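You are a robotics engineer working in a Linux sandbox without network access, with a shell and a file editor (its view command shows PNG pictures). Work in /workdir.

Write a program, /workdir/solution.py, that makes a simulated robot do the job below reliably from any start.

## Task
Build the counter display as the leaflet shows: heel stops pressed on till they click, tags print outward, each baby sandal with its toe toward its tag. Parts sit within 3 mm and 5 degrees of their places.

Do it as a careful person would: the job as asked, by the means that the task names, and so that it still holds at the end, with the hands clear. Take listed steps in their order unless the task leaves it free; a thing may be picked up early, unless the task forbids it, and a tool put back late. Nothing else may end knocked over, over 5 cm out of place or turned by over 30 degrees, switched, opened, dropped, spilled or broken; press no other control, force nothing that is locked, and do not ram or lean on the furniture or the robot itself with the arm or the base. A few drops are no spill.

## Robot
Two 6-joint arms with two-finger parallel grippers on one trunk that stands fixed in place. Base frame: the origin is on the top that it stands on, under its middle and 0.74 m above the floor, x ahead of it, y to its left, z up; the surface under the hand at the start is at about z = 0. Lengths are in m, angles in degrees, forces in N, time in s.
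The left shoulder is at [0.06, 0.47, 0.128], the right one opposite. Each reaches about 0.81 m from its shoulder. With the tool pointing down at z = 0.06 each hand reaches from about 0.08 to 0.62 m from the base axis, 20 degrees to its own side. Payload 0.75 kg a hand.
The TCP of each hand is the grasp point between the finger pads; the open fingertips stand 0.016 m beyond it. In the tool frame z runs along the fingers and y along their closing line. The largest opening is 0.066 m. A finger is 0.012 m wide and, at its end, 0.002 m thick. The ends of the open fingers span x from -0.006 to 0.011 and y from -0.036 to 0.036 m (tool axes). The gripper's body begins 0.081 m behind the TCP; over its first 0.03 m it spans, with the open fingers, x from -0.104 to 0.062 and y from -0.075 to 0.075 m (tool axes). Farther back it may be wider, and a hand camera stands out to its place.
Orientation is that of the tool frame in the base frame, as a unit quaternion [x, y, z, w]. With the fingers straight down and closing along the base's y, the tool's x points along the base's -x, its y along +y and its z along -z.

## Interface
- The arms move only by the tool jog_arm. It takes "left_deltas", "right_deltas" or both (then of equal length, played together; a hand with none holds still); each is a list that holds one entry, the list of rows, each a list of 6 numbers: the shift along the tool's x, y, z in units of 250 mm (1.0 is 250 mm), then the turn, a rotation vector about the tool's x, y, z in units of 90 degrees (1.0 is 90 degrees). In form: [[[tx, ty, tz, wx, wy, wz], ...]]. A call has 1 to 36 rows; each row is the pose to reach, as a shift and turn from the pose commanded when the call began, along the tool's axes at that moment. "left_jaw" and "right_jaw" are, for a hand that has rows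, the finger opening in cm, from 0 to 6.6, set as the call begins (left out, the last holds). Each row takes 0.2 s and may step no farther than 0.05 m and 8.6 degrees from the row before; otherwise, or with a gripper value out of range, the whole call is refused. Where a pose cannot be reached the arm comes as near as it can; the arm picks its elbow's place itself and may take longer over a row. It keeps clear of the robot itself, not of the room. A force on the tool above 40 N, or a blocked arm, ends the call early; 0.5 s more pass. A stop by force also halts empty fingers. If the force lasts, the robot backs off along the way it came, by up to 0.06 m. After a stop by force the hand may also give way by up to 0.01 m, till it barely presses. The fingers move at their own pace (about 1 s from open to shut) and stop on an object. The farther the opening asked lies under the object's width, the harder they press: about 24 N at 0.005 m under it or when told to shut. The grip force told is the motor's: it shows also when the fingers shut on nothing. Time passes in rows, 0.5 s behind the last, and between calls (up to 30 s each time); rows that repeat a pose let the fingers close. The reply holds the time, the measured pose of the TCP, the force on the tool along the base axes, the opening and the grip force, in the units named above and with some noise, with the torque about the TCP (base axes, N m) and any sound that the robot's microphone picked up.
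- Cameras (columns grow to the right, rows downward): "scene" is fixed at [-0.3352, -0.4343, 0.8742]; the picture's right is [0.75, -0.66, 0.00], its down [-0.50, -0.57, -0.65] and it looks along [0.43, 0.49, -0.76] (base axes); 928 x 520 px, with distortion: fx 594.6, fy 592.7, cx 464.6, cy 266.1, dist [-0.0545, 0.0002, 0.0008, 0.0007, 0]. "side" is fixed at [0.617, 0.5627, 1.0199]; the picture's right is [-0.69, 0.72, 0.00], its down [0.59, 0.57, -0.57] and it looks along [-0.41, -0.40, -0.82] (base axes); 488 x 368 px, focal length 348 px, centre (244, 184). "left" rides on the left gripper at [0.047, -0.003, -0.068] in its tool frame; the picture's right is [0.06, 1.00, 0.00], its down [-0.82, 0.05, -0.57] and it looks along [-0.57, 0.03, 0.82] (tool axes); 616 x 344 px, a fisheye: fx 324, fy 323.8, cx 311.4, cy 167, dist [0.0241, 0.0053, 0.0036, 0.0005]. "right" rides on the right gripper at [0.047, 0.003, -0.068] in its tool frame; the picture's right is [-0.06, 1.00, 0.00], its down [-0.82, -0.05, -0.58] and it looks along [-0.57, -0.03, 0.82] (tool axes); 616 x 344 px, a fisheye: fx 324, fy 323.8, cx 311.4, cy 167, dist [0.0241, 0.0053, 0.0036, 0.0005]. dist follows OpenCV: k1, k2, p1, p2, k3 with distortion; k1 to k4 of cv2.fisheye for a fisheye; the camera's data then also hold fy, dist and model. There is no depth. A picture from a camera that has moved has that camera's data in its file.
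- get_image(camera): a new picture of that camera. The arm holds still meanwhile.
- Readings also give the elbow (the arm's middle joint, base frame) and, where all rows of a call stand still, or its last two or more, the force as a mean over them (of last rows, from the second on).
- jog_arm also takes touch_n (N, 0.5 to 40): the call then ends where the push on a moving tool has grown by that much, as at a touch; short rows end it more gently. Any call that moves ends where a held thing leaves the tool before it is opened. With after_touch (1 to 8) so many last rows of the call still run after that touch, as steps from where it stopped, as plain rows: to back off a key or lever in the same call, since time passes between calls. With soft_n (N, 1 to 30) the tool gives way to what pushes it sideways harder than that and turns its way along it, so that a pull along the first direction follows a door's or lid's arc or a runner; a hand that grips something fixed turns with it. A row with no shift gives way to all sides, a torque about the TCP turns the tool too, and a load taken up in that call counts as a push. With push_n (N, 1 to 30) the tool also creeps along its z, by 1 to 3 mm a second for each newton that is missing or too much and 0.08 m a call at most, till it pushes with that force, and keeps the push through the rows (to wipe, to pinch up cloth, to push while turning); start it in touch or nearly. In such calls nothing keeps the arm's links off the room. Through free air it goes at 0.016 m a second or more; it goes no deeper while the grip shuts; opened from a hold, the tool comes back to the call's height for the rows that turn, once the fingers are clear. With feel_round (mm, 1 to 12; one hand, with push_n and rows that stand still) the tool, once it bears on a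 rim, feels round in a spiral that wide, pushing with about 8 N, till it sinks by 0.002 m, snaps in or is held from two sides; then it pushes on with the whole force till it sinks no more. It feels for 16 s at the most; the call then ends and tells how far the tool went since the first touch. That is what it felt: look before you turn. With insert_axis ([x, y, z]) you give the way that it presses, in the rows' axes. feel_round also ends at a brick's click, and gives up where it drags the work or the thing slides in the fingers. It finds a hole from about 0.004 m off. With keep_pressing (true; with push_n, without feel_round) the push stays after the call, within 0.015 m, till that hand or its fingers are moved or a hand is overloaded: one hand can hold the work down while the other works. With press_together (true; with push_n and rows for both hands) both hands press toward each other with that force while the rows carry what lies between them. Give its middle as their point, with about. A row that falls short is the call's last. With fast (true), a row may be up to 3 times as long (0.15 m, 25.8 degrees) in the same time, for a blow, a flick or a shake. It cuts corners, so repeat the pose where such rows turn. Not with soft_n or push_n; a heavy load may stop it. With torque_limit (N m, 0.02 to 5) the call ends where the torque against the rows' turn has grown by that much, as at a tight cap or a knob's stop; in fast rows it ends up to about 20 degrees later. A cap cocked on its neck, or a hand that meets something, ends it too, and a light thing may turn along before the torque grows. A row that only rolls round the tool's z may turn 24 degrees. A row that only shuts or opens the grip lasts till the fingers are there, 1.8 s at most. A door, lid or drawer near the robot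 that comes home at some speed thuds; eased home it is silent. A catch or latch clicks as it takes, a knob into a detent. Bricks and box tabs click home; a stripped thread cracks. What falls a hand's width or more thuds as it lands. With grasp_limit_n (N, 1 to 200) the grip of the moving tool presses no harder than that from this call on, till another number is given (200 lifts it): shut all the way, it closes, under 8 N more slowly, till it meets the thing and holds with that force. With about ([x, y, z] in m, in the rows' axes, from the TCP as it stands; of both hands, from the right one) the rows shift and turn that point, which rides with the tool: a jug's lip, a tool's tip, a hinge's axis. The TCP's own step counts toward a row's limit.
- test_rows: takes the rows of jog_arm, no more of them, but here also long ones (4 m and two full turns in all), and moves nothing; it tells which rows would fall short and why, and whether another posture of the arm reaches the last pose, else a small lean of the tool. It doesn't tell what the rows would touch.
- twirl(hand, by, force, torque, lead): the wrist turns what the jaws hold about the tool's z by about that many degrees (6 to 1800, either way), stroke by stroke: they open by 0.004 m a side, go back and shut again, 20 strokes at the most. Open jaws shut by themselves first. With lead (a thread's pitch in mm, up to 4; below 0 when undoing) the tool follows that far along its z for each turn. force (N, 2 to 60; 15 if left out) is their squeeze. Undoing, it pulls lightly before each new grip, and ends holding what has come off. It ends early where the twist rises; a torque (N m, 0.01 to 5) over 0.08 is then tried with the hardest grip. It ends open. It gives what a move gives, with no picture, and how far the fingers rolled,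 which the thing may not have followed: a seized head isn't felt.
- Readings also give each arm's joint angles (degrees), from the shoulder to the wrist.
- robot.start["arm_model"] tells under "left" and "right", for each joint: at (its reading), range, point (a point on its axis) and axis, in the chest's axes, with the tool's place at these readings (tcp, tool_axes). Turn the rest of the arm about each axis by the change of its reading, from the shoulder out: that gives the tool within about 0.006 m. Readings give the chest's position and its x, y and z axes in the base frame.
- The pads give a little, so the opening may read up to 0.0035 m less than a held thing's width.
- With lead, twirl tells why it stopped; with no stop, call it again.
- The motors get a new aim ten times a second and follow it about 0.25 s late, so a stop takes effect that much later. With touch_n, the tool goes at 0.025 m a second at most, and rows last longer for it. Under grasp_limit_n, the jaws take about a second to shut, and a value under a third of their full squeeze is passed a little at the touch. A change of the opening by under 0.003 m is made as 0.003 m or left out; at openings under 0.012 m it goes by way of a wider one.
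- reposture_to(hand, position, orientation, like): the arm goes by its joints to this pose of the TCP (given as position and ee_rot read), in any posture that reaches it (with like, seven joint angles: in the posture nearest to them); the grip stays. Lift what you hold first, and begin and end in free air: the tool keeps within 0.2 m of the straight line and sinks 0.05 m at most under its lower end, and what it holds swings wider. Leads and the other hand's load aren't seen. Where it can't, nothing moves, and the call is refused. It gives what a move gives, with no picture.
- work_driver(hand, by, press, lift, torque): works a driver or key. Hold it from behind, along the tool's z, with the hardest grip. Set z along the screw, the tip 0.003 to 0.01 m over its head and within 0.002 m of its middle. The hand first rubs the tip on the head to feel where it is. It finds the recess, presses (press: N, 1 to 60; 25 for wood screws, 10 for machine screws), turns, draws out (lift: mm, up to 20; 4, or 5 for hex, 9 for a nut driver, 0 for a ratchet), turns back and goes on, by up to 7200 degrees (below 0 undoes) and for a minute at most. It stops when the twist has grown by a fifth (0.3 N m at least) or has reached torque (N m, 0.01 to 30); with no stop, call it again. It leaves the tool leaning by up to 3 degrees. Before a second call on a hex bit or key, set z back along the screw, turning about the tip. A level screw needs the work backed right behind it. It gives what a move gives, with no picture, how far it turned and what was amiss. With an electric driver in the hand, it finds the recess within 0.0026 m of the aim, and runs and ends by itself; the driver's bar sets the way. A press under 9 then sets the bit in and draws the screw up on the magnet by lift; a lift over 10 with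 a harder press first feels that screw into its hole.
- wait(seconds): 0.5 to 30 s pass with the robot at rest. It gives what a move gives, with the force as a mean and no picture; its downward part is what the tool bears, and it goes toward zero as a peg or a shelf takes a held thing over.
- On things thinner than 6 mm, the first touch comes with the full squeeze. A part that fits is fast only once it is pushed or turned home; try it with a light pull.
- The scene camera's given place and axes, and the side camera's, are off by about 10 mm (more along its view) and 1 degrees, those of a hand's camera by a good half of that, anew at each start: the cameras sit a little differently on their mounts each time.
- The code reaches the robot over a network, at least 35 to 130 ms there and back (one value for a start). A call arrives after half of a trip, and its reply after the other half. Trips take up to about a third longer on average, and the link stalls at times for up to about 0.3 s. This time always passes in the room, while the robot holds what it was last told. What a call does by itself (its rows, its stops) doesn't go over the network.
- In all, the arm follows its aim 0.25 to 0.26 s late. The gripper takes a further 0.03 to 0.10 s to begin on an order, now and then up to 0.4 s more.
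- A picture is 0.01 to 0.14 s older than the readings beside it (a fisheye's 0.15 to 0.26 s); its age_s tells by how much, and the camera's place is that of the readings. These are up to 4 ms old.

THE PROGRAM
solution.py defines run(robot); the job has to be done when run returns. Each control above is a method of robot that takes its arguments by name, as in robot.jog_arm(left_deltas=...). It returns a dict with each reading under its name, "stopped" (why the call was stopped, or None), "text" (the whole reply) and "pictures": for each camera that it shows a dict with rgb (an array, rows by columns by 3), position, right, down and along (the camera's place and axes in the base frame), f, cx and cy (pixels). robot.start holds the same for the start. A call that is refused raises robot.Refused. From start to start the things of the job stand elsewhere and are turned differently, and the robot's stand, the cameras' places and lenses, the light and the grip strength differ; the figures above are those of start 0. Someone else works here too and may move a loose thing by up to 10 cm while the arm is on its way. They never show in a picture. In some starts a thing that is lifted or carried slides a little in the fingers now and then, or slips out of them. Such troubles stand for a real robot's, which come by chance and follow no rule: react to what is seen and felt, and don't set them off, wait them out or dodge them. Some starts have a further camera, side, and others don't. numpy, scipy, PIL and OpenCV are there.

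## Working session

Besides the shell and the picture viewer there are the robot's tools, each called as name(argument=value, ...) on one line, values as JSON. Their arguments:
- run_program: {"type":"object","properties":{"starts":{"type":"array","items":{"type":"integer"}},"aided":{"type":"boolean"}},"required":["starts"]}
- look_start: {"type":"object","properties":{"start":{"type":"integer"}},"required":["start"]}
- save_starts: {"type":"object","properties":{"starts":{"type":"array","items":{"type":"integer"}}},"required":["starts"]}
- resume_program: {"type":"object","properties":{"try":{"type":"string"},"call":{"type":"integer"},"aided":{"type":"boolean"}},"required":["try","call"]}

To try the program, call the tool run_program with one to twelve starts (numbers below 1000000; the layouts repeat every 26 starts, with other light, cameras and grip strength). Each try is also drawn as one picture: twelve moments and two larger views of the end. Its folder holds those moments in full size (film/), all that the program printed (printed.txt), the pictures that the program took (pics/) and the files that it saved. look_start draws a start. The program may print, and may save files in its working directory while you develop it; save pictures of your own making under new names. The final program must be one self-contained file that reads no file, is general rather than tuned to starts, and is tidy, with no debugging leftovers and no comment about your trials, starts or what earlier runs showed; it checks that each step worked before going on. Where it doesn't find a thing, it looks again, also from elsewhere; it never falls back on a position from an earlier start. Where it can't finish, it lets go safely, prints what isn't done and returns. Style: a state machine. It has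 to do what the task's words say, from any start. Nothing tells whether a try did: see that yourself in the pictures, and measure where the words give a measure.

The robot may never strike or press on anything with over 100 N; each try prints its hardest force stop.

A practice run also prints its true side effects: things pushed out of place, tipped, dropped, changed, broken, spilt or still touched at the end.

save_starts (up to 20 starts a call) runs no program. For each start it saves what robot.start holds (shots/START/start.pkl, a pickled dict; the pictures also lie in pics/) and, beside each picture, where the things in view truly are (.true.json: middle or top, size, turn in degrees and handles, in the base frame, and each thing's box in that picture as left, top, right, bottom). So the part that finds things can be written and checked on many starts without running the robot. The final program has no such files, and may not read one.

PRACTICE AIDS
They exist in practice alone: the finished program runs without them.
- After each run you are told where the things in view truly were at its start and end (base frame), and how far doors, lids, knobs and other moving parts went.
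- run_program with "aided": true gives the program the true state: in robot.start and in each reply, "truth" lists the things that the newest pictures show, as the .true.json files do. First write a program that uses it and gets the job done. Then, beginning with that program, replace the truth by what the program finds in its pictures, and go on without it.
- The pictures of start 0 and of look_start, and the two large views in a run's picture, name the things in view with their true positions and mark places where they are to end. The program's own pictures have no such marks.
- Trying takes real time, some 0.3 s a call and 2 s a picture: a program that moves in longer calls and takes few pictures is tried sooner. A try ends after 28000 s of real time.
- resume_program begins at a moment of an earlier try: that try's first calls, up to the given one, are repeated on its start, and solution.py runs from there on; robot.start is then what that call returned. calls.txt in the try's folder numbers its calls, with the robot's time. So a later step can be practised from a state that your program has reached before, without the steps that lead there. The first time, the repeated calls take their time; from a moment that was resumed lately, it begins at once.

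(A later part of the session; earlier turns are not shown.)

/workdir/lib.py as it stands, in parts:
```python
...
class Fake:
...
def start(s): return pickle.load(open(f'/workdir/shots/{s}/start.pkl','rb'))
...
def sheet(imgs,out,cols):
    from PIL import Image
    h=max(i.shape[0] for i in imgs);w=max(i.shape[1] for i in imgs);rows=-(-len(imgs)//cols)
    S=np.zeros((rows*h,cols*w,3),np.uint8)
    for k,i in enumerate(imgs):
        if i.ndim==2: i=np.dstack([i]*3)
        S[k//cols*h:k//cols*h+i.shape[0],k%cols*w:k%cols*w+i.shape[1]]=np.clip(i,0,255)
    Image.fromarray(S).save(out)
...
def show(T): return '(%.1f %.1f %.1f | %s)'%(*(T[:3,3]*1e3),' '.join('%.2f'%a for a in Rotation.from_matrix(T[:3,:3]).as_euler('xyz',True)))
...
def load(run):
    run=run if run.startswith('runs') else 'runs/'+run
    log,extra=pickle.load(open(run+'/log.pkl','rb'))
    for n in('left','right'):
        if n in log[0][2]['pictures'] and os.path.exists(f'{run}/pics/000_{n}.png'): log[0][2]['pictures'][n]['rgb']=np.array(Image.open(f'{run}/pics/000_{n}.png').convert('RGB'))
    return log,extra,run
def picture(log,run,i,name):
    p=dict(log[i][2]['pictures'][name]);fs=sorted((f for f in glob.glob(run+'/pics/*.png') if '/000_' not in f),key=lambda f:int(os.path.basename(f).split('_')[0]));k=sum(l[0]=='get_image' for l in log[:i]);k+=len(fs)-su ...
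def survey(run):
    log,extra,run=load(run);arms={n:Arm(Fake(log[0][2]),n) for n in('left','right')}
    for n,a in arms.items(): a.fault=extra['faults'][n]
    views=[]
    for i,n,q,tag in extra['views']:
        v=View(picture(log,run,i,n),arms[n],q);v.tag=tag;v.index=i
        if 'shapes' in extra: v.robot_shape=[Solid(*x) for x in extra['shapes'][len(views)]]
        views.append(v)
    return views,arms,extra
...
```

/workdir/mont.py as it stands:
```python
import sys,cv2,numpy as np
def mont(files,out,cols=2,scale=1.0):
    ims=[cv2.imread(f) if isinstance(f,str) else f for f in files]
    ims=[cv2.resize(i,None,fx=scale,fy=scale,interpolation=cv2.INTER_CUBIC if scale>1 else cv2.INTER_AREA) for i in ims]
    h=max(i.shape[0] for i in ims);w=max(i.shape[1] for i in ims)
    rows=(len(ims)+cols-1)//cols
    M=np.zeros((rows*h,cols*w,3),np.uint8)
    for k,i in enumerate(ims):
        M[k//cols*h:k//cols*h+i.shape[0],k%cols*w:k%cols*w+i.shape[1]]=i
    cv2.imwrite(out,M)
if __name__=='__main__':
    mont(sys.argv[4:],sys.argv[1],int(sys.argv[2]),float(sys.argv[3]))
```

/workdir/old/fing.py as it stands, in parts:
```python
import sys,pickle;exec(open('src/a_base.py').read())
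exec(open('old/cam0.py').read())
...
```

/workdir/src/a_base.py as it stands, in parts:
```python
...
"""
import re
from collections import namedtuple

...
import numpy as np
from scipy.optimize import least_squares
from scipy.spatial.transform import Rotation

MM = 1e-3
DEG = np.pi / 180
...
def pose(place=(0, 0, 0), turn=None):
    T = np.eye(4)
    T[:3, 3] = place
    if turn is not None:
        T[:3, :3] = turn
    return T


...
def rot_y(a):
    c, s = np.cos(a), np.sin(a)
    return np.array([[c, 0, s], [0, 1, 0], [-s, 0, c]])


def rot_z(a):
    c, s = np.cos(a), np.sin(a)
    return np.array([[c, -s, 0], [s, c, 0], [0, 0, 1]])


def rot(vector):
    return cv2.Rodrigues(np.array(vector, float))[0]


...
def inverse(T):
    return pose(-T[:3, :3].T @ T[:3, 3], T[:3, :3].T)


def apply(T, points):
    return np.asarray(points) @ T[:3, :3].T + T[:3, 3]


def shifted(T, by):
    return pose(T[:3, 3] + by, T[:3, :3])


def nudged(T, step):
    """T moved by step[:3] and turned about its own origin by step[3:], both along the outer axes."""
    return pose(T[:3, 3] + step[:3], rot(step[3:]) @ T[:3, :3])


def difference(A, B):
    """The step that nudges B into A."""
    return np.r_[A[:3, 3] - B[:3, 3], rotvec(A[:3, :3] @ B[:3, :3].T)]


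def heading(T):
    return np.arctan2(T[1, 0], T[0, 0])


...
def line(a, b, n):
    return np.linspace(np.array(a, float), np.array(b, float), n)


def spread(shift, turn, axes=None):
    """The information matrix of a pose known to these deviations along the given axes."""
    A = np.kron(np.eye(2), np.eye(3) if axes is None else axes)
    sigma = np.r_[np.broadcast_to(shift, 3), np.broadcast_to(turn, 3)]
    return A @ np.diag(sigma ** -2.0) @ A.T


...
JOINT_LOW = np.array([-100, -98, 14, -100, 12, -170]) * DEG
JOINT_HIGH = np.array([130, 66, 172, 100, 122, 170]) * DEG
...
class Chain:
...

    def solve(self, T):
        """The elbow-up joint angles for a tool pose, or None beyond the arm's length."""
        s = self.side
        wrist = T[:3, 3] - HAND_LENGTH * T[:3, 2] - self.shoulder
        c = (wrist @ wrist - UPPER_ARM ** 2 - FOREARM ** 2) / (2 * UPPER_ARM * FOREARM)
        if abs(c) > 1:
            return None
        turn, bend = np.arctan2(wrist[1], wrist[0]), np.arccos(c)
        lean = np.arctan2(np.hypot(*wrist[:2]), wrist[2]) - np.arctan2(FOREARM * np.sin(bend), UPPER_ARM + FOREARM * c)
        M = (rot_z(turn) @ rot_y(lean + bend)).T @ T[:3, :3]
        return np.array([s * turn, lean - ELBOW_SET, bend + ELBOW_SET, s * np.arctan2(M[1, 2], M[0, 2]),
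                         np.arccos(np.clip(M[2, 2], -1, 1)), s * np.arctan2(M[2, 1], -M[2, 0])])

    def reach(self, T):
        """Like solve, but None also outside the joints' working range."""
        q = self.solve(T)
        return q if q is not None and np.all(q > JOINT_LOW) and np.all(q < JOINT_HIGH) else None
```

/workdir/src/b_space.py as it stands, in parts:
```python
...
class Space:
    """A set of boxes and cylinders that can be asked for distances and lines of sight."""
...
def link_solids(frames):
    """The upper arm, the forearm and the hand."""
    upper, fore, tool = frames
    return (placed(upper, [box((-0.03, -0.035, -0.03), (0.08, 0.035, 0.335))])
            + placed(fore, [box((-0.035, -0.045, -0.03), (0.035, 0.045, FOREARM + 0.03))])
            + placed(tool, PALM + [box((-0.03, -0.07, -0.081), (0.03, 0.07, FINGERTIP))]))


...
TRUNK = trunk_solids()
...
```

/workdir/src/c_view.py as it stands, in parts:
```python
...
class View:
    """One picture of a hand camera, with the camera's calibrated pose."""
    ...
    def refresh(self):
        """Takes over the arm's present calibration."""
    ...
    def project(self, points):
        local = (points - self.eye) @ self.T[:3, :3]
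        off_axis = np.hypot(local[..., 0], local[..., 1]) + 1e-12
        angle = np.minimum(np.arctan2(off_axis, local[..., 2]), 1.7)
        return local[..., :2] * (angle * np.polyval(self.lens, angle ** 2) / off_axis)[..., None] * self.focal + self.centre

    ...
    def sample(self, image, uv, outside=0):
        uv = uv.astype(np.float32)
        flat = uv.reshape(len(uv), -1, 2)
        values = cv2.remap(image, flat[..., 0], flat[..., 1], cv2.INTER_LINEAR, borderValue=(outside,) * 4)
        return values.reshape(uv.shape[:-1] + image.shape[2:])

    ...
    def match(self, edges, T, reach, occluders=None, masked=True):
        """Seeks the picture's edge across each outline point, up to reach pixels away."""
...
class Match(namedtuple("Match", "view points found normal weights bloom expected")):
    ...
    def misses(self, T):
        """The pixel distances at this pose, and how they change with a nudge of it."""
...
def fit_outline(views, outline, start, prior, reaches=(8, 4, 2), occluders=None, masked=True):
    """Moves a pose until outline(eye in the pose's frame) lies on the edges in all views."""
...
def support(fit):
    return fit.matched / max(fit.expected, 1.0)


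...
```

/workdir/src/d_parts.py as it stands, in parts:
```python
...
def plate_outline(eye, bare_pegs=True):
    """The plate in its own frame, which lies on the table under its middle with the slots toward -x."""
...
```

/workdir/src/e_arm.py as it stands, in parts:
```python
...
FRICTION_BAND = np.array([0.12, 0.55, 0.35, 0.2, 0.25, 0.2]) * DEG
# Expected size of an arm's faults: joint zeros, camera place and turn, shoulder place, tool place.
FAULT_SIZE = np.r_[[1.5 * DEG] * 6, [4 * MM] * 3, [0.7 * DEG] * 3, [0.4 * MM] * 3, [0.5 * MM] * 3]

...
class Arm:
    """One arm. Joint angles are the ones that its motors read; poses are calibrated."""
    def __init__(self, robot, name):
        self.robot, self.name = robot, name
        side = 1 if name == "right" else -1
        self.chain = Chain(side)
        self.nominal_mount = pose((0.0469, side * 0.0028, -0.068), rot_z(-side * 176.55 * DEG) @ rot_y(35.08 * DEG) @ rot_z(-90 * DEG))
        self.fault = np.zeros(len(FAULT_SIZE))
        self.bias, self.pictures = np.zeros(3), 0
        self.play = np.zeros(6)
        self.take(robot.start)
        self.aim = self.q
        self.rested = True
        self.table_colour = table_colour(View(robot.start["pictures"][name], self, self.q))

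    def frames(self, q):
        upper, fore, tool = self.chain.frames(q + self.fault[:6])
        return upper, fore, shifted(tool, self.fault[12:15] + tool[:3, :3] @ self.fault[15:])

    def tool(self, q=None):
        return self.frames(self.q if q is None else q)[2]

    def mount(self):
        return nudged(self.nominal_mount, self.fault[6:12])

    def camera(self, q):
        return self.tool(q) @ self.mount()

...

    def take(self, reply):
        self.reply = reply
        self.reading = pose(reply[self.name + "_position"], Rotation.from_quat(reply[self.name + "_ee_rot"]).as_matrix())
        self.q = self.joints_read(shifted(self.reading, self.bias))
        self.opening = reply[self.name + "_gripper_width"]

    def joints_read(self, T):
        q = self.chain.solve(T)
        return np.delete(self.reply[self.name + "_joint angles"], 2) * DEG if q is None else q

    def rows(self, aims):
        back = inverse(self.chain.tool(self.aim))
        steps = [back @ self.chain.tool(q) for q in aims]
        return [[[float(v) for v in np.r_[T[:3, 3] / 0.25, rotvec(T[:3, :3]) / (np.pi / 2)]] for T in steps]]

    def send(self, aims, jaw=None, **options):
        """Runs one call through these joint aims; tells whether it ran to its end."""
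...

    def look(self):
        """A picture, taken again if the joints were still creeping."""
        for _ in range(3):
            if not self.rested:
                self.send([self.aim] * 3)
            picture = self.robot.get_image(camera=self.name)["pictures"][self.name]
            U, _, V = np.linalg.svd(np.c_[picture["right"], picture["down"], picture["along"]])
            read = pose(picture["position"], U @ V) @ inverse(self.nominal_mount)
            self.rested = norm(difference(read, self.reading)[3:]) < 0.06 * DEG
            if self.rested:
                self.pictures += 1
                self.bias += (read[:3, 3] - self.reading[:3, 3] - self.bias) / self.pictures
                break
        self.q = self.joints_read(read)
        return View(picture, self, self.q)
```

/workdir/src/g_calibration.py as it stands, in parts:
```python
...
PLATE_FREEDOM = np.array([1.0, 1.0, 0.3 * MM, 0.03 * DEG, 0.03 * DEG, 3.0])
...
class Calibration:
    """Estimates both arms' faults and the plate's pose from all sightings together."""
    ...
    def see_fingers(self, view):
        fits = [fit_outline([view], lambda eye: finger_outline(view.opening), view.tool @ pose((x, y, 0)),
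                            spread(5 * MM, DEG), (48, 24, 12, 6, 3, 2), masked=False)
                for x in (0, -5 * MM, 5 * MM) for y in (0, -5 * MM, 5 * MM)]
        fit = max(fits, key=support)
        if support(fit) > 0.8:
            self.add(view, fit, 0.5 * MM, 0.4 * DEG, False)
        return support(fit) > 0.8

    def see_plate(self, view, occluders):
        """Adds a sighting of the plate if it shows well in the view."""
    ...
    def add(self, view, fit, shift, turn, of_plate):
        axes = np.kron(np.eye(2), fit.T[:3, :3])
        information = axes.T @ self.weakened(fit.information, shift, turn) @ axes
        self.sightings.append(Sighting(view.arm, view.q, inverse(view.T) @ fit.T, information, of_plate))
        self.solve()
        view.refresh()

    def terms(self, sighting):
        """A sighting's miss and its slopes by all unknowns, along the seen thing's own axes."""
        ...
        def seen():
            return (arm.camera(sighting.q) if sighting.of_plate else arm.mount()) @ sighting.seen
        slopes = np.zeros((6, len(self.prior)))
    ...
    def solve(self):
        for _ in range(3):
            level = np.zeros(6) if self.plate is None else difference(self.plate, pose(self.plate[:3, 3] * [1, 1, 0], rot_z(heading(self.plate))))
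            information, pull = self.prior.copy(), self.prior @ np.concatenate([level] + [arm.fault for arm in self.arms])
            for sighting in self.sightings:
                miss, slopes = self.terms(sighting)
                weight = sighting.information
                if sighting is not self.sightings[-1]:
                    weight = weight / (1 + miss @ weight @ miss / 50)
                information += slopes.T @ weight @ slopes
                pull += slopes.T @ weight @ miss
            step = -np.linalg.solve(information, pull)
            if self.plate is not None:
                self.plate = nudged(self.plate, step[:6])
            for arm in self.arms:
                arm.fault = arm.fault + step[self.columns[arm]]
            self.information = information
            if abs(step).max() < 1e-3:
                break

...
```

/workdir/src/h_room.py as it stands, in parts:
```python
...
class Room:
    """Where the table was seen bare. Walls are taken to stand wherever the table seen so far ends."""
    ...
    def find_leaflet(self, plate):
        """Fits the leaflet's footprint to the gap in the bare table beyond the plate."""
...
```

```bash
cd /workdir && python3 - <<'E'
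p='src/e_arm.py';s=open(p).read()
a=s.index('    def take(self');b=s.index('    def rows(self')
s=s[:a]+'''    def take(self, reply):
        """Takes over the readings; the rounded joint angles and tool pose refine each other."""
        self.reply, self.opening = reply, reply[self.name + "_gripper_width"]
        q = np.delete(reply[self.name + "_joint angles"], 2) * DEG
        read = pose(reply[self.name + "_position"], Rotation.from_quat(reply[self.name + "_ee_rot"]).as_matrix())
        J, weight = self.chain.jacobian(q), spread(0.1 * MM, 0.05 * DEG)
        self.q = q + np.linalg.solve(J.T @ weight @ J + spread(0.03 * DEG, 0.03 * DEG), J.T @ weight @ difference(read, self.chain.tool(q)))

'''+s[b:]
s=s.replace("        self.bias, self.pictures = np.zeros(3), 0\n","")
a=s.index('    def look(self)')
s=s[:a]+'''    def look(self):
        if not self.rested:
            self.send([self.aim] * 3)
        return View(self.robot.get_image(camera=self.name)["pictures"][self.name], self, self.q)


'''
open(p,'w').write(s)
p='src/a_base.py';s=open(p).read()
s=s.replace('''    def solve(self, T):''','''    def jacobian(self, q):
        return np.array([difference(self.tool(q + step), self.tool(q)) for step in 1e-5 * np.eye(6)]).T / 1e-5

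    def solve(self, T):''').replace("import re\n","")
open(p,'w').write(s)
s=open('lib.py').read()
s=s.replace("        v=View(picture(log,run,i,n),arms[n],q)","        j=max(j for j in range(i) if log[j][0]!='get_image');arms[n].take(log[j][2]);v=View(picture(log,run,i,n),arms[n],arms[n].q)")
open('lib.py','w').write(s)
E
cat > t2.py <<'E'
exec(open('lib.py').read())
U=np.r_[[DEG]*6,[MM]*3,[DEG]*3,[MM]*6]
RUNS=['009_start0','009_start1']+[f'010_start{s}' for s in(2,4,9,12,14,21)]
def recal(r,verbose=True):
    views,arms,extra=survey(r)
    for a in arms.values(): a.fault=a.fault*0
    cal=Calibration(list(arms.values()))
    for v in views:
        v.refresh()
        if sum(s.arm is v.arm and not s.of_plate for s in cal.sightings)<3: cal.see_fingers(v)
        cal.see_plate(v,Space(TRUNK+link_solids(v.arm.frames(v.q))[:2]))
    c=[]
    for s in cal.sightings:
        m,_=cal.terms(s)
        if s.of_plate:c.append(m@s.information@m)
        if verbose: print(s.arm.name,s.of_plate,m/([MM]*3+[DEG]*3),'%.1f'%(m@s.information@m))
    print(r,show(cal.plate),'chi %.1f'%np.mean(c),np.round(c).astype(int))
    for a in arms.values(): print(a.fault/U)
    log,extra,run=load(r);extra.update(plate=cal.plate,faults={n:a.fault for n,a in arms.items()});pickle.dump((log,extra),open(run+'/log.pkl','wb'))
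    return cal
S={}
for r in RUNS:
    cal=recal(r,False);S[r]=(cal.plate,[(s.arm.name,s.q,s.seen,s.information,s.of_plate) for s in cal.sightings],{a.name:a.fault for a in cal.arms})
pickle.dump(S,open('v/sight.pkl','wb'))
E
python3 t2.py
```

```text
009_start0 (301.5 98.7 0.2 | 0.01 -0.02 -0.11) chi 4.4 [ 1  1  2  3  2  2 14  4  2  7 13  6  4  3  4  2]
[-0.   -0.13  0.12  0.54  0.73  1.04 -0.21  2.36 -1.62 -0.04  0.07 -0.17  0.   -0.02 -0.17 -0.14  0.09  0.03]
[ 0.6   0.13 -0.12 -2.02  1.33 -1.98 -3.    1.99  2.13 -0.18 -0.53 -0.55 -0.    0.02 -0.25 -0.07 -0.14 -0.65]
009_start1 (257.3 151.6 -0.1 | -0.02 0.12 0.45) chi 14.7 [ 7 17  7 17 22 22 11  7  9  4 57 34  3 13  2  2]
[-0.19  0.49  0.02 -0.69 -0.62  0.73 -2.66  1.18  0.98  0.22 -0.35 -0.28  0.01 -0.23  0.1   0.34  0.06 -0.29]
[ 0.88  0.57  0.05 -1.14 -2.73  1.28  0.53  5.62 -0.81 -0.37 -0.27  0.52 -0.01  0.23  0.05 -0.1   0.09 -1.42]
010_start2 (307.0 -101.6 0.5 | 0.04 -0.08 -0.43) chi 6.4 [ 2  5 26  4  6 14  4  3  2  2  6  4  6]
[  0.7   -0.14  -0.24  -0.55  -1.36   1.67 -14.06  -1.86   6.95  -0.24   0.66   0.09  -0.     0.07  -0.25   0.08   0.34   0.41]
[-0.27 -0.22 -0.   -0.18  0.29 -1.03 -3.02  1.08  0.25 -0.18 -0.2   0.25  0.   -0.07 -0.63 -0.21  0.08  0.17]
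010_start4 (304.8 -2.5 0.2 | 0.05 -0.00 0.04) chi 8.4 [ 4  4  2  2  4  2  2  4  8 20 33 12 20  3  7]
[-0.74 -0.03  0.12  2.34 -0.15  0.21  0.47  1.91 -1.56 -0.58 -0.22 -0.29  0.01 -0.16  0.44  0.03 -0.05 -0.13]
[  1.76   0.15  -0.28  -4.98   0.05  -5.44 -16.14  -3.89  13.05  -0.08  -0.37  -0.3   -0.01   0.16  -0.88  -0.55   0.23   0.25]
010_start9 (301.0 0.4 0.2 | 0.03 0.03 0.53) chi 4.8 [ 4  1  4  1  3  1  1  5  7 13  9  5  7]
[-1.05  0.1  -0.03  1.8   2.09 -0.39 -2.05  3.98  3.85 -0.47  0.62  0.2   0.02 -0.35 -0.01  0.03  0.01 -0.14]
[ 2.86  0.19 -0.08 -6.38 -0.34  2.53  4.16 -1.88  0.2  -0.52 -0.64  0.03 -0.02  0.35 -0.28 -0.29  0.18  0.34]
010_start12 (298.8 -99.9 0.2 | 0.00 0.01 -0.12) chi 4.0 [ 6 10  3  4  0  6  5  1  0  4  6  3  5  2  3]
[ 1.21  0.7  -0.62 -3.55  1.95 -0.24 -1.39 -4.17  8.44 -0.31  0.48 -0.32 -0.   -0.76 -0.05 -0.14  0.12  0.23]
[ 0.37 -0.02  0.05 -1.3   1.75 -1.68  6.31 -4.72 -7.72  0.44 -0.55  0.38  0.    0.76 -0.22 -0.27  0.35  0.19]
010_start14 (303.4 97.5 0.1 | 0.05 -0.02 -0.56) chi 8.5 [ 4 20 12 10  2 12  2  2  1  6  4  4  5 31 16  6]
[ 0.47 -0.19 -0.04  0.28 -0.25 -1.97  1.25  4.87 -3.48 -0.01  0.08  0.21 -0.   -0.37 -0.36  0.19  0.4  -0.01]
[ -0.15   0.26   0.17  -1.33   1.83   2.88   1.46  -2.4  -11.65   0.1    0.01   0.07   0.     0.37   0.17   0.21  -0.56  -0.49]
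010_start21 (255.4 1.9 -0.1 | 0.01 0.07 0.30) chi 9.4 [ 4  8  9  7 11 46 14 10  3  3  6  8  3  4  6]
[ 1.03  0.76 -0.49 -4.75  0.86  0.43  2.64 -1.84 -9.04  0.41  0.25 -0.25  0.   -1.12 -0.15 -0.46 -0.04 -0.06]
[ 0.9   0.19  0.07 -1.51 -1.35 -3.24  4.93  4.85 -6.67 -0.2  -0.2   0.15 -0.    1.12  0.26 -0.08  0.28  0.33]
```

```bash
cd /workdir && cat > t3.py <<'E'
exec(open('lib.py').read())
S=pickle.load(open('v/sight.pkl','rb'))
st=start(0);arms={n:Arm(Fake(st),n) for n in('left','right')}
def gravity(ch,q):
    def E(q):
        u,f,t=ch.frames(q);return 1.0*apply(u,[.03,0,.2])[2]+.6*apply(f,[0,0,.15])[2]+.7*apply(t,[-.01,0,-.11])[2]
    return np.array([-(E(q+s)-E(q))/1e-5*9.81 for s in 1e-5*np.eye(6)])
def basis(kind,ch,q):
    g=gravity(ch,q)
    return {'none':[],'flex':[g/np.array([1,3,3,.5,.5,.05])],'back':[np.tanh(g/np.array([1,.2,.2,.05,.05,.01]))],'scale':[q],'sin':[np.sin(q),np.cos(q)],'sin2':[np.sin(2*q),np.cos(2*q)],'focal':[],'centre':[]}[kind]
for kind in('none','flex','back','scale','sin','focal'):
  out=[]
  for r,(plate,sights,faults) in S.items():
    nb=len(basis(kind,arms['left'].chain,np.ones(6)))*6+(kind=='focal')
    B=[np.array(basis(kind,arms[s[0]].chain,s[1])).reshape(-1,6) for s in sights];L=[np.linalg.cholesky(s[3]).T for s in sights]
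    size=FAULT_SIZE.copy();size[:9]*=2
    def res(x,prior=True):
        P=nudged(plate,x[:6]);o=[]
        for k,n in enumerate(arms): arms[n].fault=x[6+18*k:24+18*k]
        for (n,q,seen,info,op),b,l in zip(sights,B,L):
            a=arms[n];e=x[42:].reshape(2,-1)[int(n=='right')]
            if kind=='focal': seen=shifted(seen,Z*seen[2,3]*e[0]);dq=0
            else: dq=(e.reshape(-1,6)*b).sum(0)
            T=(a.camera(q+dq) if op else a.mount())@seen;ax=np.kron(np.eye(2),T[:3,:3].T)
            o.append(l@ax@difference(T,P if op else np.eye(4)))
        lev=difference(P,pose(P[:3,3]*[1,1,0],rot_z(heading(P))))
        return np.r_[np.ravel(o),lev/PLATE_FREEDOM,x[6:42]/np.tile(size,2),x[42:]/(.5*DEG)]
    x=np.r_[np.zeros(6),faults['left'],faults['right'],np.zeros(2*nb)]
    for _ in range(2):
        f=res(x);J=np.array([(res(x+s)-f)/1e-6 for s in 1e-6*np.eye(len(x))]).T;x=x-np.linalg.lstsq(J,f,rcond=None)[0]
    out.append((res(x)**2).sum())
    if kind in('flex','back','focal'): print('   ',r,x[42:]/DEG)
  print(kind,np.array(out),sum(out))
E
python3 t3.py
```

```text
none [ 80.35 264.08 137.75 152.99  81.    79.56 150.13 174.7 ] 1120.5688870571626
    009_start0 [ 0.    0.07  0.03  0.1  -0.02 -0.09  0.   -0.04  0.08  0.19  0.25 -0.07]
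    009_start1 [ 0.    0.03 -0.07 -0.04  0.15 -0.12  0.    0.05  0.02  0.28  0.24  0.45]
    010_start2 [-0.   -0.03 -0.09  0.02  0.19  0.04  0.    0.07  0.04  0.18 -0.12  0.09]
    010_start4 [-0.   -0.03  0.1  -0.16 -0.08  0.04 -0.    0.05 -0.26  0.35  0.18  0.14]
    010_start9 [ 0.   -0.08  0.3  -0.04  0.01 -0.12 -0.   -0.03  0.16  0.3   0.05  0.14]
    010_start12 [ 0.   -0.06  0.19  0.02  0.24 -0.08 -0.    0.03 -0.03  0.14  0.04 -0.01]
    010_start14 [ 0.   -0.01  0.15  0.2   0.16 -0.15 -0.    0.06  0.24  0.12  0.23  0.11]
    010_start21 [-0.    0.01  0.65  0.06  0.01  0.16 -0.   -0.01  0.25  0.05 -0.04  0.07]
flex [ 52.32 216.44 119.17  89.89  52.72  65.02 117.18 159.21] 871.9500688610046
    009_start0 [-0.    0.01  0.    0.06  0.   -0.07  0.   -0.   -0.    0.11  0.07 -0.07]
    009_start1 [-0.    0.09  0.    0.01  0.02 -0.07  0.    0.02 -0.01  0.14  0.08  0.21]
    010_start2 [-0.   -0.   -0.01  0.02  0.02  0.02  0.    0.19  0.    0.1  -0.01  0.06]
    010_start4 [-0.    0.    0.   -0.07 -0.01  0.03 -0.    0.   -0.01  0.19  0.03  0.08]
    010_start9 [-0.    0.   -0.   -0.05 -0.   -0.02 -0.    0.01 -0.    0.18 -0.03  0.07]
    010_start12 [-0.    0.02 -0.02  0.04  0.04 -0.02  0.   -0.    0.    0.07  0.   -0.  ]
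    010_start14 [-0.   -0.06 -0.    0.12  0.04 -0.04  0.    0.01  0.    0.02  0.05  0.04]
    010_start21 [ 0.    0.02 -0.01 -0.03 -0.03  0.18  0.   -0.    0.   -0.04 -0.    0.05]
back [ 51.58 227.24 123.43  96.6   56.82  71.88 133.87 163.01] 924.4326579607
scale [ 43.59 208.8  111.62  85.11  47.99  55.19 113.56 139.71] 805.5738122493638
sin [ 31.68 182.1  101.58  71.91  41.05  50.28  88.11 116.62] 683.326909745472
    009_start0 [0.06 0.03]
    009_start1 [-0.07 -0.34]
    010_start2 [0.19 0.19]
    010_start4 [0.04 0.27]
    010_start9 [-0.01  0.32]
    010_start12 [0.17 0.18]
    010_start14 [ 0.01 -0.14]
    010_start21 [0.24 0.11]
focal [ 79.97 253.4  131.94 144.1   73.76  74.43 148.26 169.49] 1075.3515267690143
```

```bash
cd /workdir && sed -e "s/^for kind in.*/for kind in('none',):/" -e "s/^S=pickle/PLATE_FREEDOM[2:5]=3*MM,DEG,DEG\nS=pickle/" -e "s/    if kind in('flex'.*/    print(show(nudged(plate,x[:6])))/" t3.py > t4.py && python3 t4.py; cat > t4.py <<'E'
exec(open('lib.py').read())
ims=[]
for r,ks in(('009_start1',(5,15)),('010_start21',(5,)),('010_start2',(2,))):
    views,arms,extra=survey(r)
    for k in ks:
        v=views[k];f=fit_outline([v],plate_outline,extra['plate'],spread(.02,3*DEG),(4,2,2,2));print(show(f.T),support(f))
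        m=v.match(plate_outline(apply(inverse(f.T),v.eye)),f.T,2);miss=m.misses(f.T)[0]
        im=cv2.resize(v.rgb.astype(np.uint8),None,fx=3,fy=3,interpolation=cv2.INTER_CUBIC)
        for u,n,d in zip(m.found,m.normal,miss): cv2.line(im,tuple(((u+.5)*3).astype(int)),tuple(((u+.5)*3-n*d*30).astype(int)),(255,0,0),1)
        c=(m.found.mean(0)*3).astype(int);x0=np.clip(c[0]-450,0,1848-900);y0=np.clip(c[1]-330,0,1032-660);ims.append(im[y0:y0+660,x0:x0+900])
sheet(ims,'v/a.png',2)
E
python3 t4.py
```

```text
(301.5 98.8 1.3 | 0.05 -0.12 -0.10)
(256.8 151.6 -1.1 | -0.08 0.65 0.47)
(307.5 -101.9 2.5 | 0.08 -0.44 -0.42)
(304.8 -2.3 1.2 | 0.19 -0.07 0.07)
(300.7 0.8 0.5 | 0.16 0.14 0.54)
(298.7 -99.9 0.6 | 0.00 0.03 -0.11)
(303.8 97.9 1.0 | 0.24 -0.09 -0.52)
(255.2 2.0 -0.7 | -0.01 0.36 0.28)
none [ 72.31 151.57  74.   135.67  68.76  78.14 130.92 140.18] 851.5470256244919
(257.6 151.7 -0.4 | -0.38 0.64 0.37) 1.0
(257.8 151.2 0.3 | 0.08 0.46 0.45) 1.0
(256.3 3.8 2.1 | -0.27 0.39 0.30) 0.994413407821229
(307.0 -101.0 0.4 | 0.37 -0.64 -0.38) 0.9798657718120806
```

View /workdir/v/a.png

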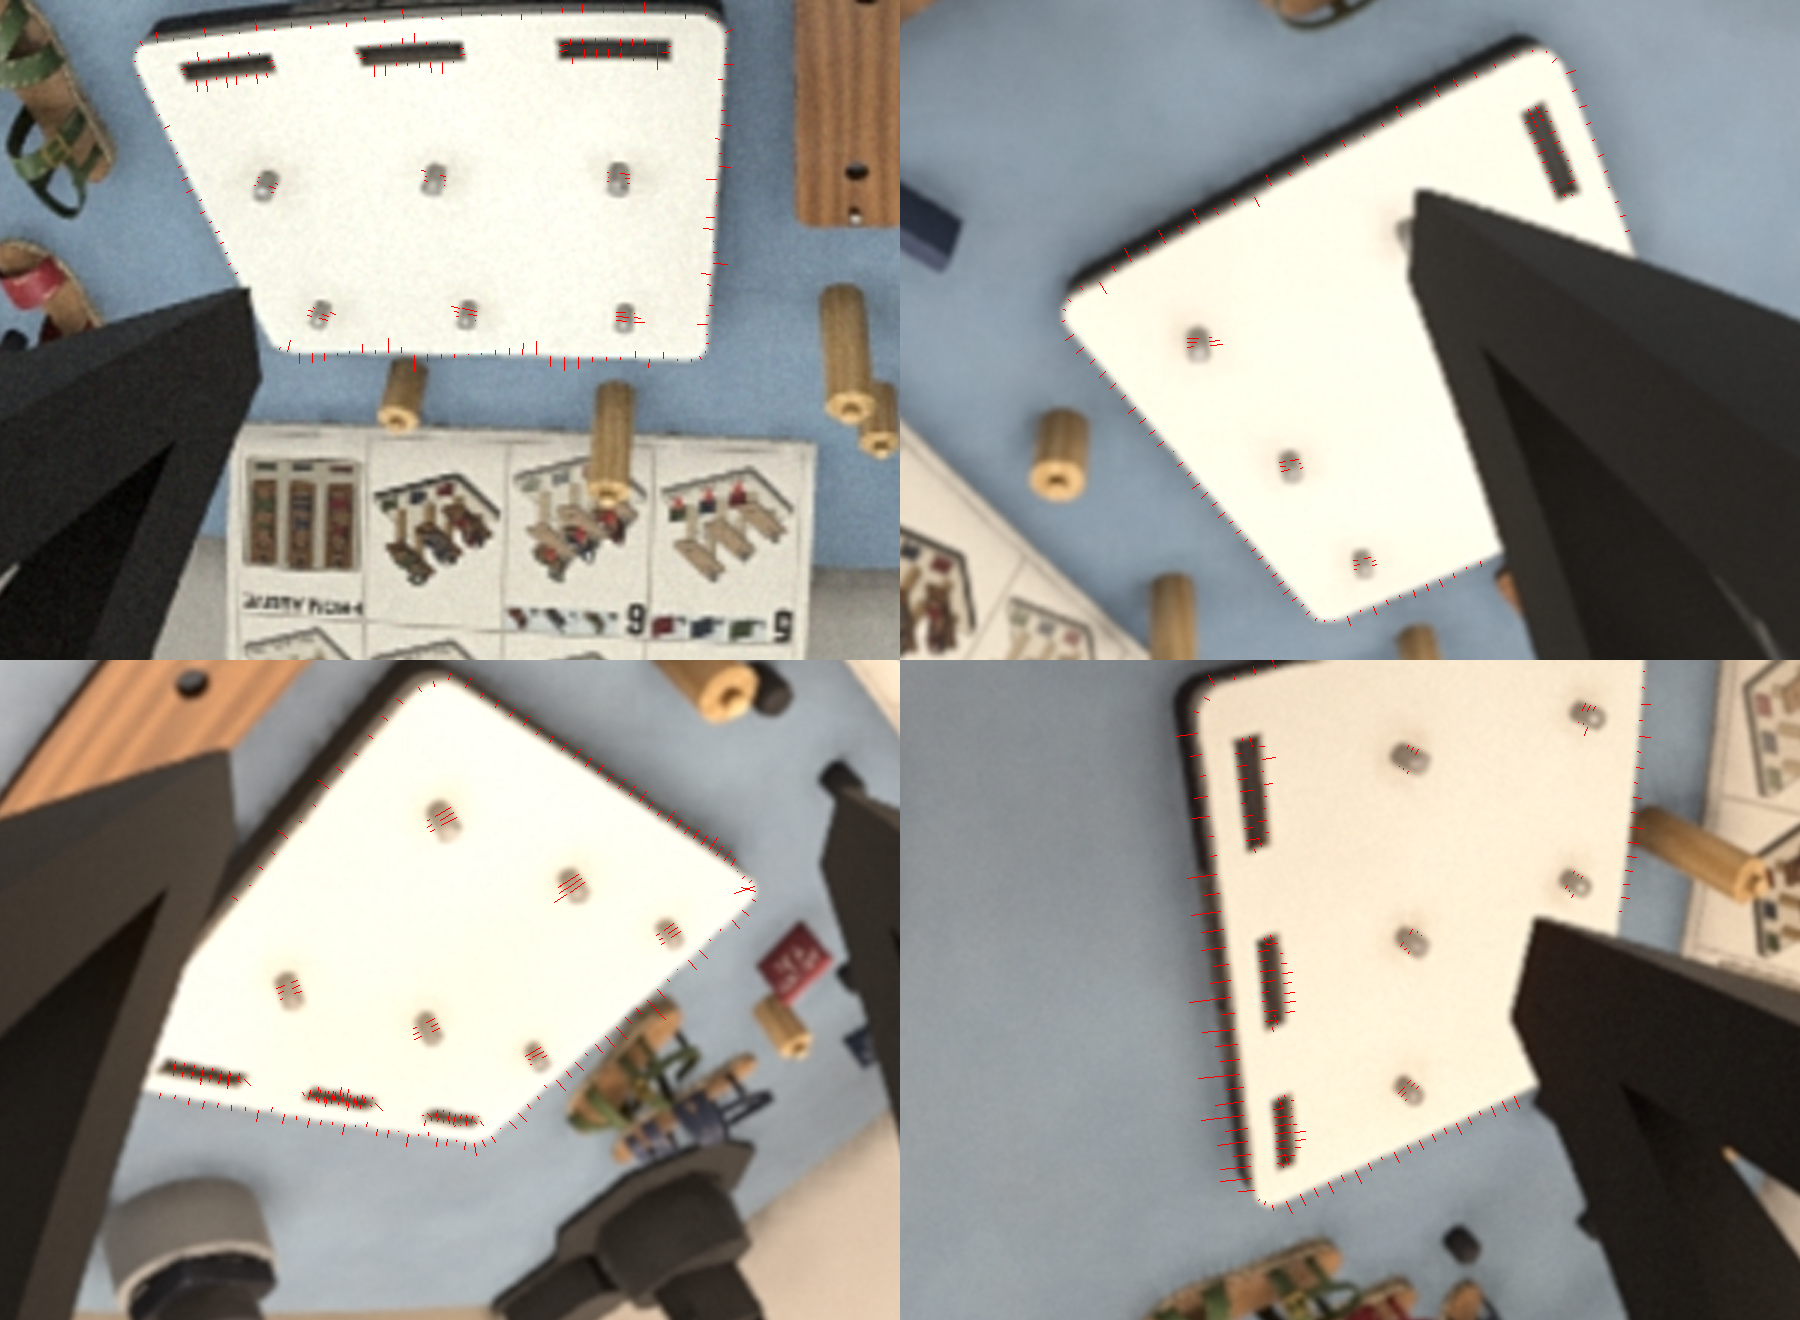

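```bash
cd /workdir && python3 - <<'E'
s=open('t3.py').read()
s=s.replace("for kind in('none','flex','back','scale','sin','focal'):","for kind in('tilt',):").replace("'focal':[],","'focal':[],'tilt':[],").replace("+(kind=='focal')","+2")
s=s.replace("            if kind=='focal': seen=shifted(seen,Z*seen[2,3]*e[0]);dq=0\n            else: dq=(e.reshape(-1,6)*b).sum(0)","            dq=0;sh=pose(a.chain.shoulder*[1,1,0]);W=sh@pose(turn=rot([e[0],e[1],0]))@inverse(sh)").replace("(a.camera(q+dq) if op","(W@a.camera(q+dq) if op").replace("if kind in('flex','back','focal'): print('   ',r,x[42:]/DEG)","print('   ',r,x[42:]/DEG,x[6:12]/DEG,x[24:30]/DEG)")
open('t4.py','w').write(s)
E
python3 t4.py
```

```text
    009_start0 [ 0.07  0.11 -0.43  0.32] [-0.04 -0.2   0.1   0.54  0.76  1.07] [ 0.61 -0.41 -0.1  -2.04  1.42 -2.06]
    009_start1 [ 0.18 -0.66 -0.31 -0.39] [-0.17  0.57  0.11 -0.66 -0.69  0.84] [ 0.87  0.48 -0.09 -1.05 -2.61  1.35]
    010_start2 [ 0.28  0.7  -0.16  0.32] [ 0.75 -0.72 -0.22 -0.64 -1.33  1.66] [-0.38 -0.4  -0.03 -0.18  0.37 -1.14]
    010_start4 [-0.06 -0.19 -0.49  0.41] [-0.78  0.08  0.18  2.38 -0.23  0.26] [ 1.71 -0.33 -0.34 -4.94  0.23 -5.66]
    010_start9 [ 0.03 -0.22 -0.43  0.17] [-1.05  0.17 -0.05  1.81  2.09 -0.36] [ 2.87 -0.23 -0.13 -6.38 -0.18  2.6 ]
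    010_start12 [ 0.57 -0.05 -0.2   0.12] [ 1.17  0.   -0.39 -3.46  1.95 -0.23] [ 0.38 -0.19  0.04 -1.29  1.82 -1.73]
    010_start14 [ 0.07  0.54 -0.26 -0.27] [ 0.44 -0.42 -0.19  0.25 -0.09 -2.07] [-0.21  0.12  0.22 -1.31  1.83  2.96]
    010_start21 [ 0.61 -0.27 -0.27 -0.18] [ 0.99  0.26 -0.5  -4.68  0.98  0.39] [ 0.85  0.02  0.08 -1.45 -1.28 -3.3 ]
tilt [ 53.09 144.87  60.81  48.71  43.3   39.59  65.25  85.44] 541.0575809378851
```

```bash
cd /workdir && python3 - <<'E'
s=open('t3.py').read()
s=s.replace("for kind in('none','flex','back','scale','sin','focal'):","for kind in('flex','back','scale','focal'):").replace("+(kind=='focal')","+(kind=='focal')+2")
s=s.replace("            if kind=='focal': seen","            sh=pose(a.chain.shoulder*[1,1,0]);W=sh@pose(turn=rot([e[0],e[1],0]))@inverse(sh);e=e[2:]\n            if kind=='focal': seen").replace("(a.camera(q+dq) if op","(W@a.camera(q+dq) if op").replace("if kind in('flex','back','focal')","if kind in('flex',)")
open('t4.py','w').write(s)
E
python3 t4.py
```

```text
    009_start0 [-0.02  0.04 -0.    0.07  0.01  0.11 -0.02 -0.1  -0.23  0.28  0.   -0.02  0.17  0.12  0.15 -0.04]
    009_start1 [ 0.17 -0.7  -0.    0.04  0.25  0.03  0.16  0.09  0.02 -0.54 -0.    0.09  0.02  0.39  0.11  0.42]
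    010_start2 [ 0.44  0.78  0.    0.02 -0.11 -0.13 -0.13  0.05 -0.06  0.26  0.    0.03  0.12  0.08 -0.    0.07]
    010_start4 [ 0.06 -0.15 -0.   -0.04  0.04 -0.08 -0.15 -0.01 -0.44  0.41 -0.    0.05  0.04  0.04 -0.14  0.1 ]
    010_start9 [ 0.03 -0.24 -0.   -0.07  0.14 -0.   -0.03 -0.08 -0.36  0.15  0.    0.01  0.13  0.07 -0.07  0.14]
    010_start12 [ 0.62 -0.01 -0.   -0.09  0.38 -0.09  0.01 -0.04 -0.22  0.12  0.    0.03  0.04  0.   -0.08 -0.04]
    010_start14 [ 0.05  0.52 -0.    0.05  0.17  0.04  0.05 -0.06 -0.21 -0.27  0.    0.06 -0.15  0.03  0.21  0.03]
    010_start21 [ 0.63 -0.27  0.   -0.08  0.23 -0.1  -0.21  0.21 -0.36 -0.15 -0.   -0.04  0.36 -0.1  -0.15  0.04]
flex [ 43.2  103.82  56.26  40.25  38.61  34.51  55.63  77.09] 449.36160414630046
back [ 43.63 110.33  56.66  45.08  35.31  35.75  62.79  65.86] 455.41701916118154
scale [37.16 93.11 55.15 41.4  34.54 27.21 48.   64.23] 400.8121889283306
focal [ 52.73 134.35  58.31  48.05  42.85  39.08  64.36  82.13] 521.8472323912167
```

```bash
cd /workdir && python3 - <<'E'
p='src/e_arm.py';s=open(p).read()
s=s.replace('''# Expected size of an arm's faults: joint zeros, camera place and turn, shoulder place, tool place.
FAULT_SIZE = np.r_[[1.5 * DEG] * 6, [4 * MM] * 3, [0.7 * DEG] * 3, [0.4 * MM] * 3, [0.5 * MM] * 3]''','''# Expected size of an arm's faults: joint zeros, camera place and turn, shoulder place and turn, tool place.
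FAULT_SIZE = np.r_[np.array([1.5, 1, 1, 3, 2, 3]) * DEG, [7 * MM] * 3, [0.6 * DEG] * 3,
                   [0.7 * MM] * 3, np.array([0.5, 0.5, 0.05]) * DEG, [0.5 * MM] * 3]''')
s=s.replace("        self.fault = np.zeros(len(FAULT_SIZE))\n","        self.calibrate(np.zeros(len(FAULT_SIZE)))\n")
a=s.index('    def frames(self');b=s.index('    def take(self')
s=s[:a]+'''    def calibrate(self, fault):
        shoulder = pose(self.chain.shoulder)
        self.fault, self.zeros, self.tip = fault, fault[:6], pose(fault[18:])
        self.mount = nudged(self.nominal_mount, fault[6:12])
        self.stand = nudged(shoulder, fault[12:18]) @ inverse(shoulder)

    def frames(self, q):
        upper, fore, tool = self.chain.frames(q + self.zeros)
        return self.stand @ upper, self.stand @ fore, self.stand @ tool @ self.tip

    def tool(self, q=None):
        return self.frames(self.q if q is None else q)[2]

    def camera(self, q):
        return self.tool(q) @ self.mount

    def slopes(self, function):
        """How each fault nudges the pose that the function returns."""
        fault, T, columns = self.fault, function(), []
        for step in 1e-5 * np.eye(len(fault)):
            self.calibrate(fault + step)
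            columns.append(difference(function(), T) / 1e-5)
        self.calibrate(fault)
        return np.array(columns).T

    def joints(self, T):
        """The joint readings that put the tool at this pose, or None."""
        q = self.chain.solve(inverse(self.stand) @ T @ inverse(self.tip))
        return None if q is None or np.any(q - self.zeros < JOINT_LOW) or np.any(q - self.zeros > JOINT_HIGH) else q - self.zeros

'''+s[b:]
open(p,'w').write(s)
p='src/a_base.py';s=open(p).read()
a=s.index('    def reach(self')
s=s[:a]+'\n'
open(p,'w').write(s)
p='src/g_calibration.py';s=open(p).read()
s=s.replace("arm.mount())","arm.mount)").replace("arm.fault = arm.fault + step[self.columns[arm]]","arm.calibrate(arm.fault + step[self.columns[arm]])")
s=s.replace('''view.tool @ pose((x, y, 0)),
                            spread(5 * MM, DEG), (48, 24, 12, 6, 3, 2), masked=False)
                for x in (0, -5 * MM, 5 * MM) for y in (0, -5 * MM, 5 * MM)]
        fit = max(fits, key=support)''','''view.tool @ pose(shift),
                            spread(8 * MM, DEG), (32, 16, 8, 4, 2), masked=False)
                for shift in itertools.product(*[(0, -8 * MM, 8 * MM)] * 3)]
        fit = max(fits, key=lambda fit: fit.matched)''')
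open(p,'w').write(s)
p='src/a_base.py';s=open(p).read()
s=s.replace("from collections","import itertools\nfrom collections").replace("from scipy.optimize import least_squares\n","")
open(p,'w').write(s)
s=open('lib.py').read()
s=s.replace("a.fault=extra['faults'][n]","a.calibrate(extra['faults'][n] if len(extra['faults'][n])==len(FAULT_SIZE) else a.fault)")
open('lib.py','w').write(s)
s=open('t2.py').read()
s=s.replace("a.fault=a.fault*0","a.calibrate(a.fault*0)").replace("U=np.r_[[DEG]*6,[MM]*3,[DEG]*3,[MM]*6]","U=np.r_[[DEG]*6,[MM]*3,[DEG]*3,[MM]*3,[DEG]*3,[MM]*3]").replace("    for a in arms.values(): print(a.fault/U)\n","    print([(s.arm.name[0]) for s in cal.sightings if not s.of_plate],*[(a.fault/U)[[6,7,8,12,13,14,18,19,20]].round(1) for a in arms.values()])\n")
open('recal.py','w').write(s)
E
python3 recal.py; cat > t4.py <<'E'
exec(open('lib.py').read())
ims=[]
for r in[f'010_start{s}' for s in(2,4,9,12,14,21)]:
    views,arms,extra=survey(r);room=Room()
    for v in views: room.add(v)
    room.find_leaflet(extra['plate']);print(show(inverse(extra['plate'])@room.leaflet))
    for v in views:
        if v.tag=='leaflet': ims.append(v.rgb[::-1,::-1])
sheet(ims,'v/a.png',3)
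E
python3 t4.py
```

```text
009_start0 (301.3 98.4 -0.0 | 0.01 -0.00 -0.10) chi 2.8 [ 1  0  2  2  2  2 12  4  3  4  2  3  2  2  3  1]
['l', 'l', 'l', 'r', 'r', 'r'] [-0.2  2.4 -1.6  0.  -0.3 -0.2 -0.1  0.   0.1] [-3.1  1.9  2.5 -0.   0.3  0.2  0.1 -0.  -0.8]
009_start1 (258.1 151.9 0.1 | 0.00 0.01 0.41) chi 8.3 [ 5  7  0  2  2  2  5  8  2  2 60 28  1  5  1  1]
['l', 'l', 'l', 'r', 'r', 'r'] [-2.8  1.3  0.8  0.  -0.2 -0.3  0.2  0.2 -0.5] [ 0.7  5.5 -0.7 -0.   0.2  0.   0.   0.1 -1.1]
010_start2 (306.5 -102.1 0.0 | -0.00 -0.00 -0.44) chi 1.2 [1 1 1 1 2 1 3 1 1 2 2 1 1]
['l', 'l', 'l', 'r', 'r', 'r'] [-14.4  -1.5   8.   -0.   -0.    0.1   0.2  -0.1  -0.1] [-2.9  1.1  0.3  0.   0.  -0.2 -0.   0.   0.1]
010_start4 (304.7 -3.6 -0.1 | -0.00 -0.00 0.01) chi 1.9 [3 1 1 1 2 1 2 3 2 3 3 2 1 2 2]
['l', 'l', 'l', 'r', 'r', 'r'] [ 0.4  2.  -1.5  0.  -0.7  0.4 -0.   0.  -0. ] [-15.9  -3.9  13.   -0.    0.7   0.1  -0.    0.1  -0. ]
010_start9 (301.1 -0.3 0.0 | 0.01 0.00 0.50) chi 2.2 [2 0 2 1 2 1 0 3 3 4 4 3 4]
['l', 'l', 'l', 'r', 'r', 'r'] [-2.1  4.   3.9  0.  -0.7 -0.3  0.   0.1 -0.1] [ 4.4 -1.8  0.1 -0.   0.7 -0.  -0.   0.3  0.1]
010_start12 (298.5 -99.7 0.0 | 0.00 0.00 -0.11) chi 1.3 [3 2 1 1 0 2 1 1 1 1 1 3 1 1 1]
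['l', 'l', 'l', 'r', 'r', 'r'] [-1.3 -4.1  8.5 -0.  -1.6 -0.2 -0.   0.2  0.2] [ 6.5 -4.7 -7.7  0.   1.6  0.1 -0.1  0.3  0.2]
010_start14 (303.3 97.7 -0.0 | 0.01 -0.00 -0.46) chi 3.1 [ 1  1  1  3  1  1  1  1  1  5  3  3  2 17  6  3]
['l', 'l', 'l', 'r', 'r', 'r'] [ 1.2  4.8 -3.5 -0.  -0.7 -0.2  0.1  0.3 -0.1] [  1.6  -2.6 -11.6   0.    0.7   0.4   0.4  -0.7  -0.3]
010_start21 (255.9 2.1 -0.1 | 0.01 -0.00 0.28) chi 3.7 [ 1  7  2  6 10 10  3  3  2  2  1  2  2  1  3]
['l', 'l', 'l', 'r', 'r', 'r'] [ 2.8 -1.7 -9.  -0.  -2.  -0.1 -0.3  0.1  0.1] [ 5.   4.9 -6.7  0.   2.   0.4  0.   0.2  0.3]
(305.4 12.5 -0.0 | 0.00 0.00 0.44)
(327.3 -0.4 0.1 | 0.00 0.00 -0.01)
(307.1 17.6 -0.0 | -0.00 -0.00 -4.50)
(329.5 0.4 -0.0 | -0.00 -0.00 0.11)
(328.7 1.0 0.0 | -0.01 0.00 0.46)
(328.1 0.3 0.1 | -0.01 0.00 -0.28)
```

View /workdir/v/a.png

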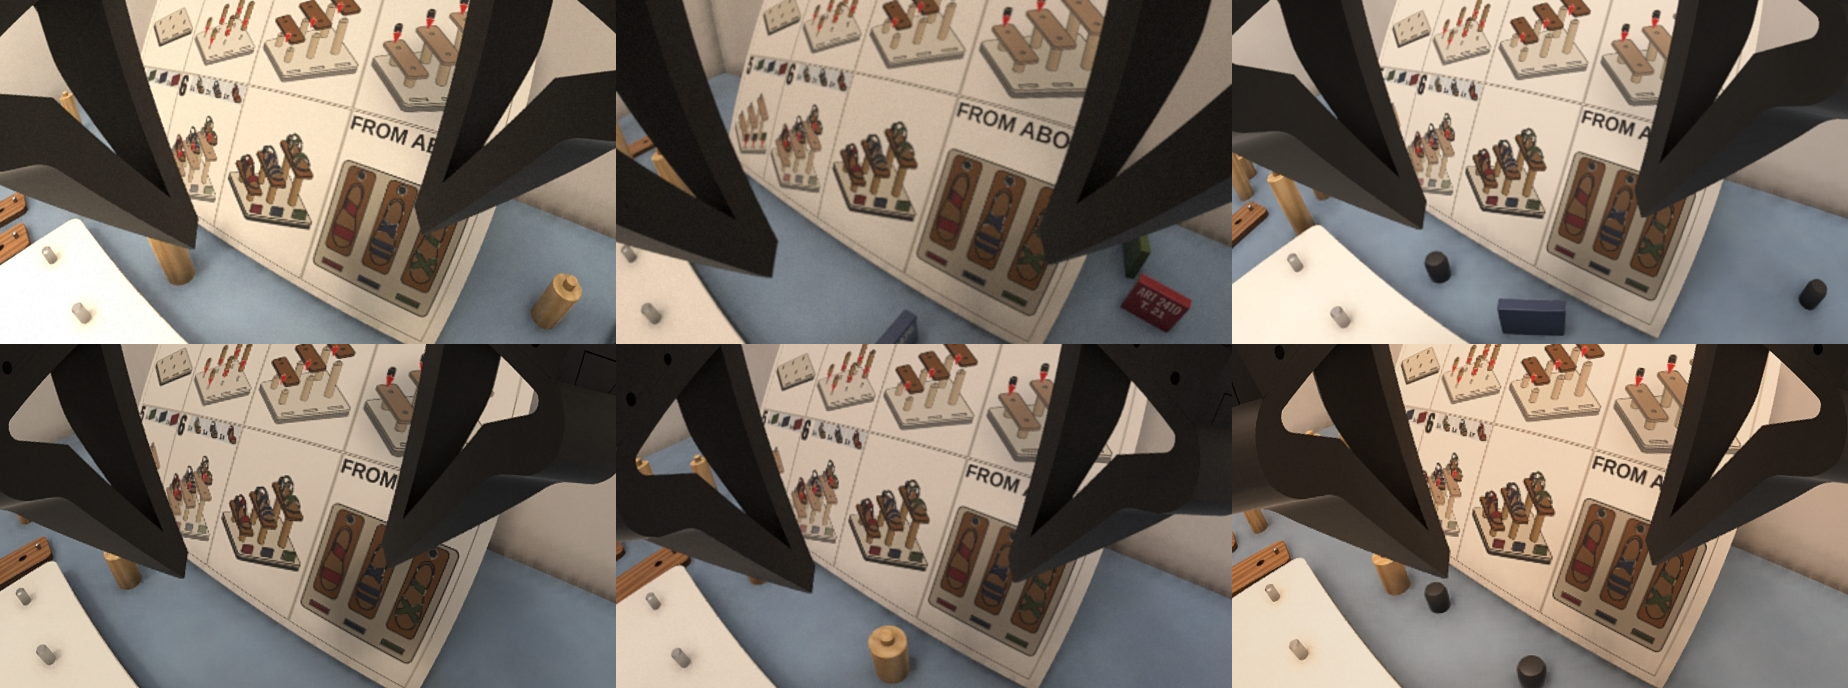

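```bash
cd /workdir && cat > t4.py <<'E'
exec(open('lib.py').read())
ims=[];R=[]
for r in[f'010_start{s}' for s in(2,9,4,12,14,21)]:
    views,arms,extra=survey(r);room=Room()
    if len(ims)<2:
        for v in views: room.add(v)
        ims.append(cv2.resize(np.minimum(room.bare,1)[::-1,::-1]*200+50*(room.seen>0)[::-1,::-1],None,fx=2,fy=2))
    v=[v for v in views if v.tag=='leaflet'][0]
    L=extra['plate']@pose((.328-.097,0,0),rot_y(np.arctan2(.097,.283)))
    a,b=np.meshgrid(np.arange(-.09,-.215,-.00025),np.arange(.14,-.005,-.00025));P=apply(L,np.stack([a*0,a,b],-1));R.append(v.sample(v.rgb,v.project(P)))
sheet(ims,'v/a.png',2);sheet(R,'v/b.png',3)
E
python3 t4.py
```

```text
(no output)
```

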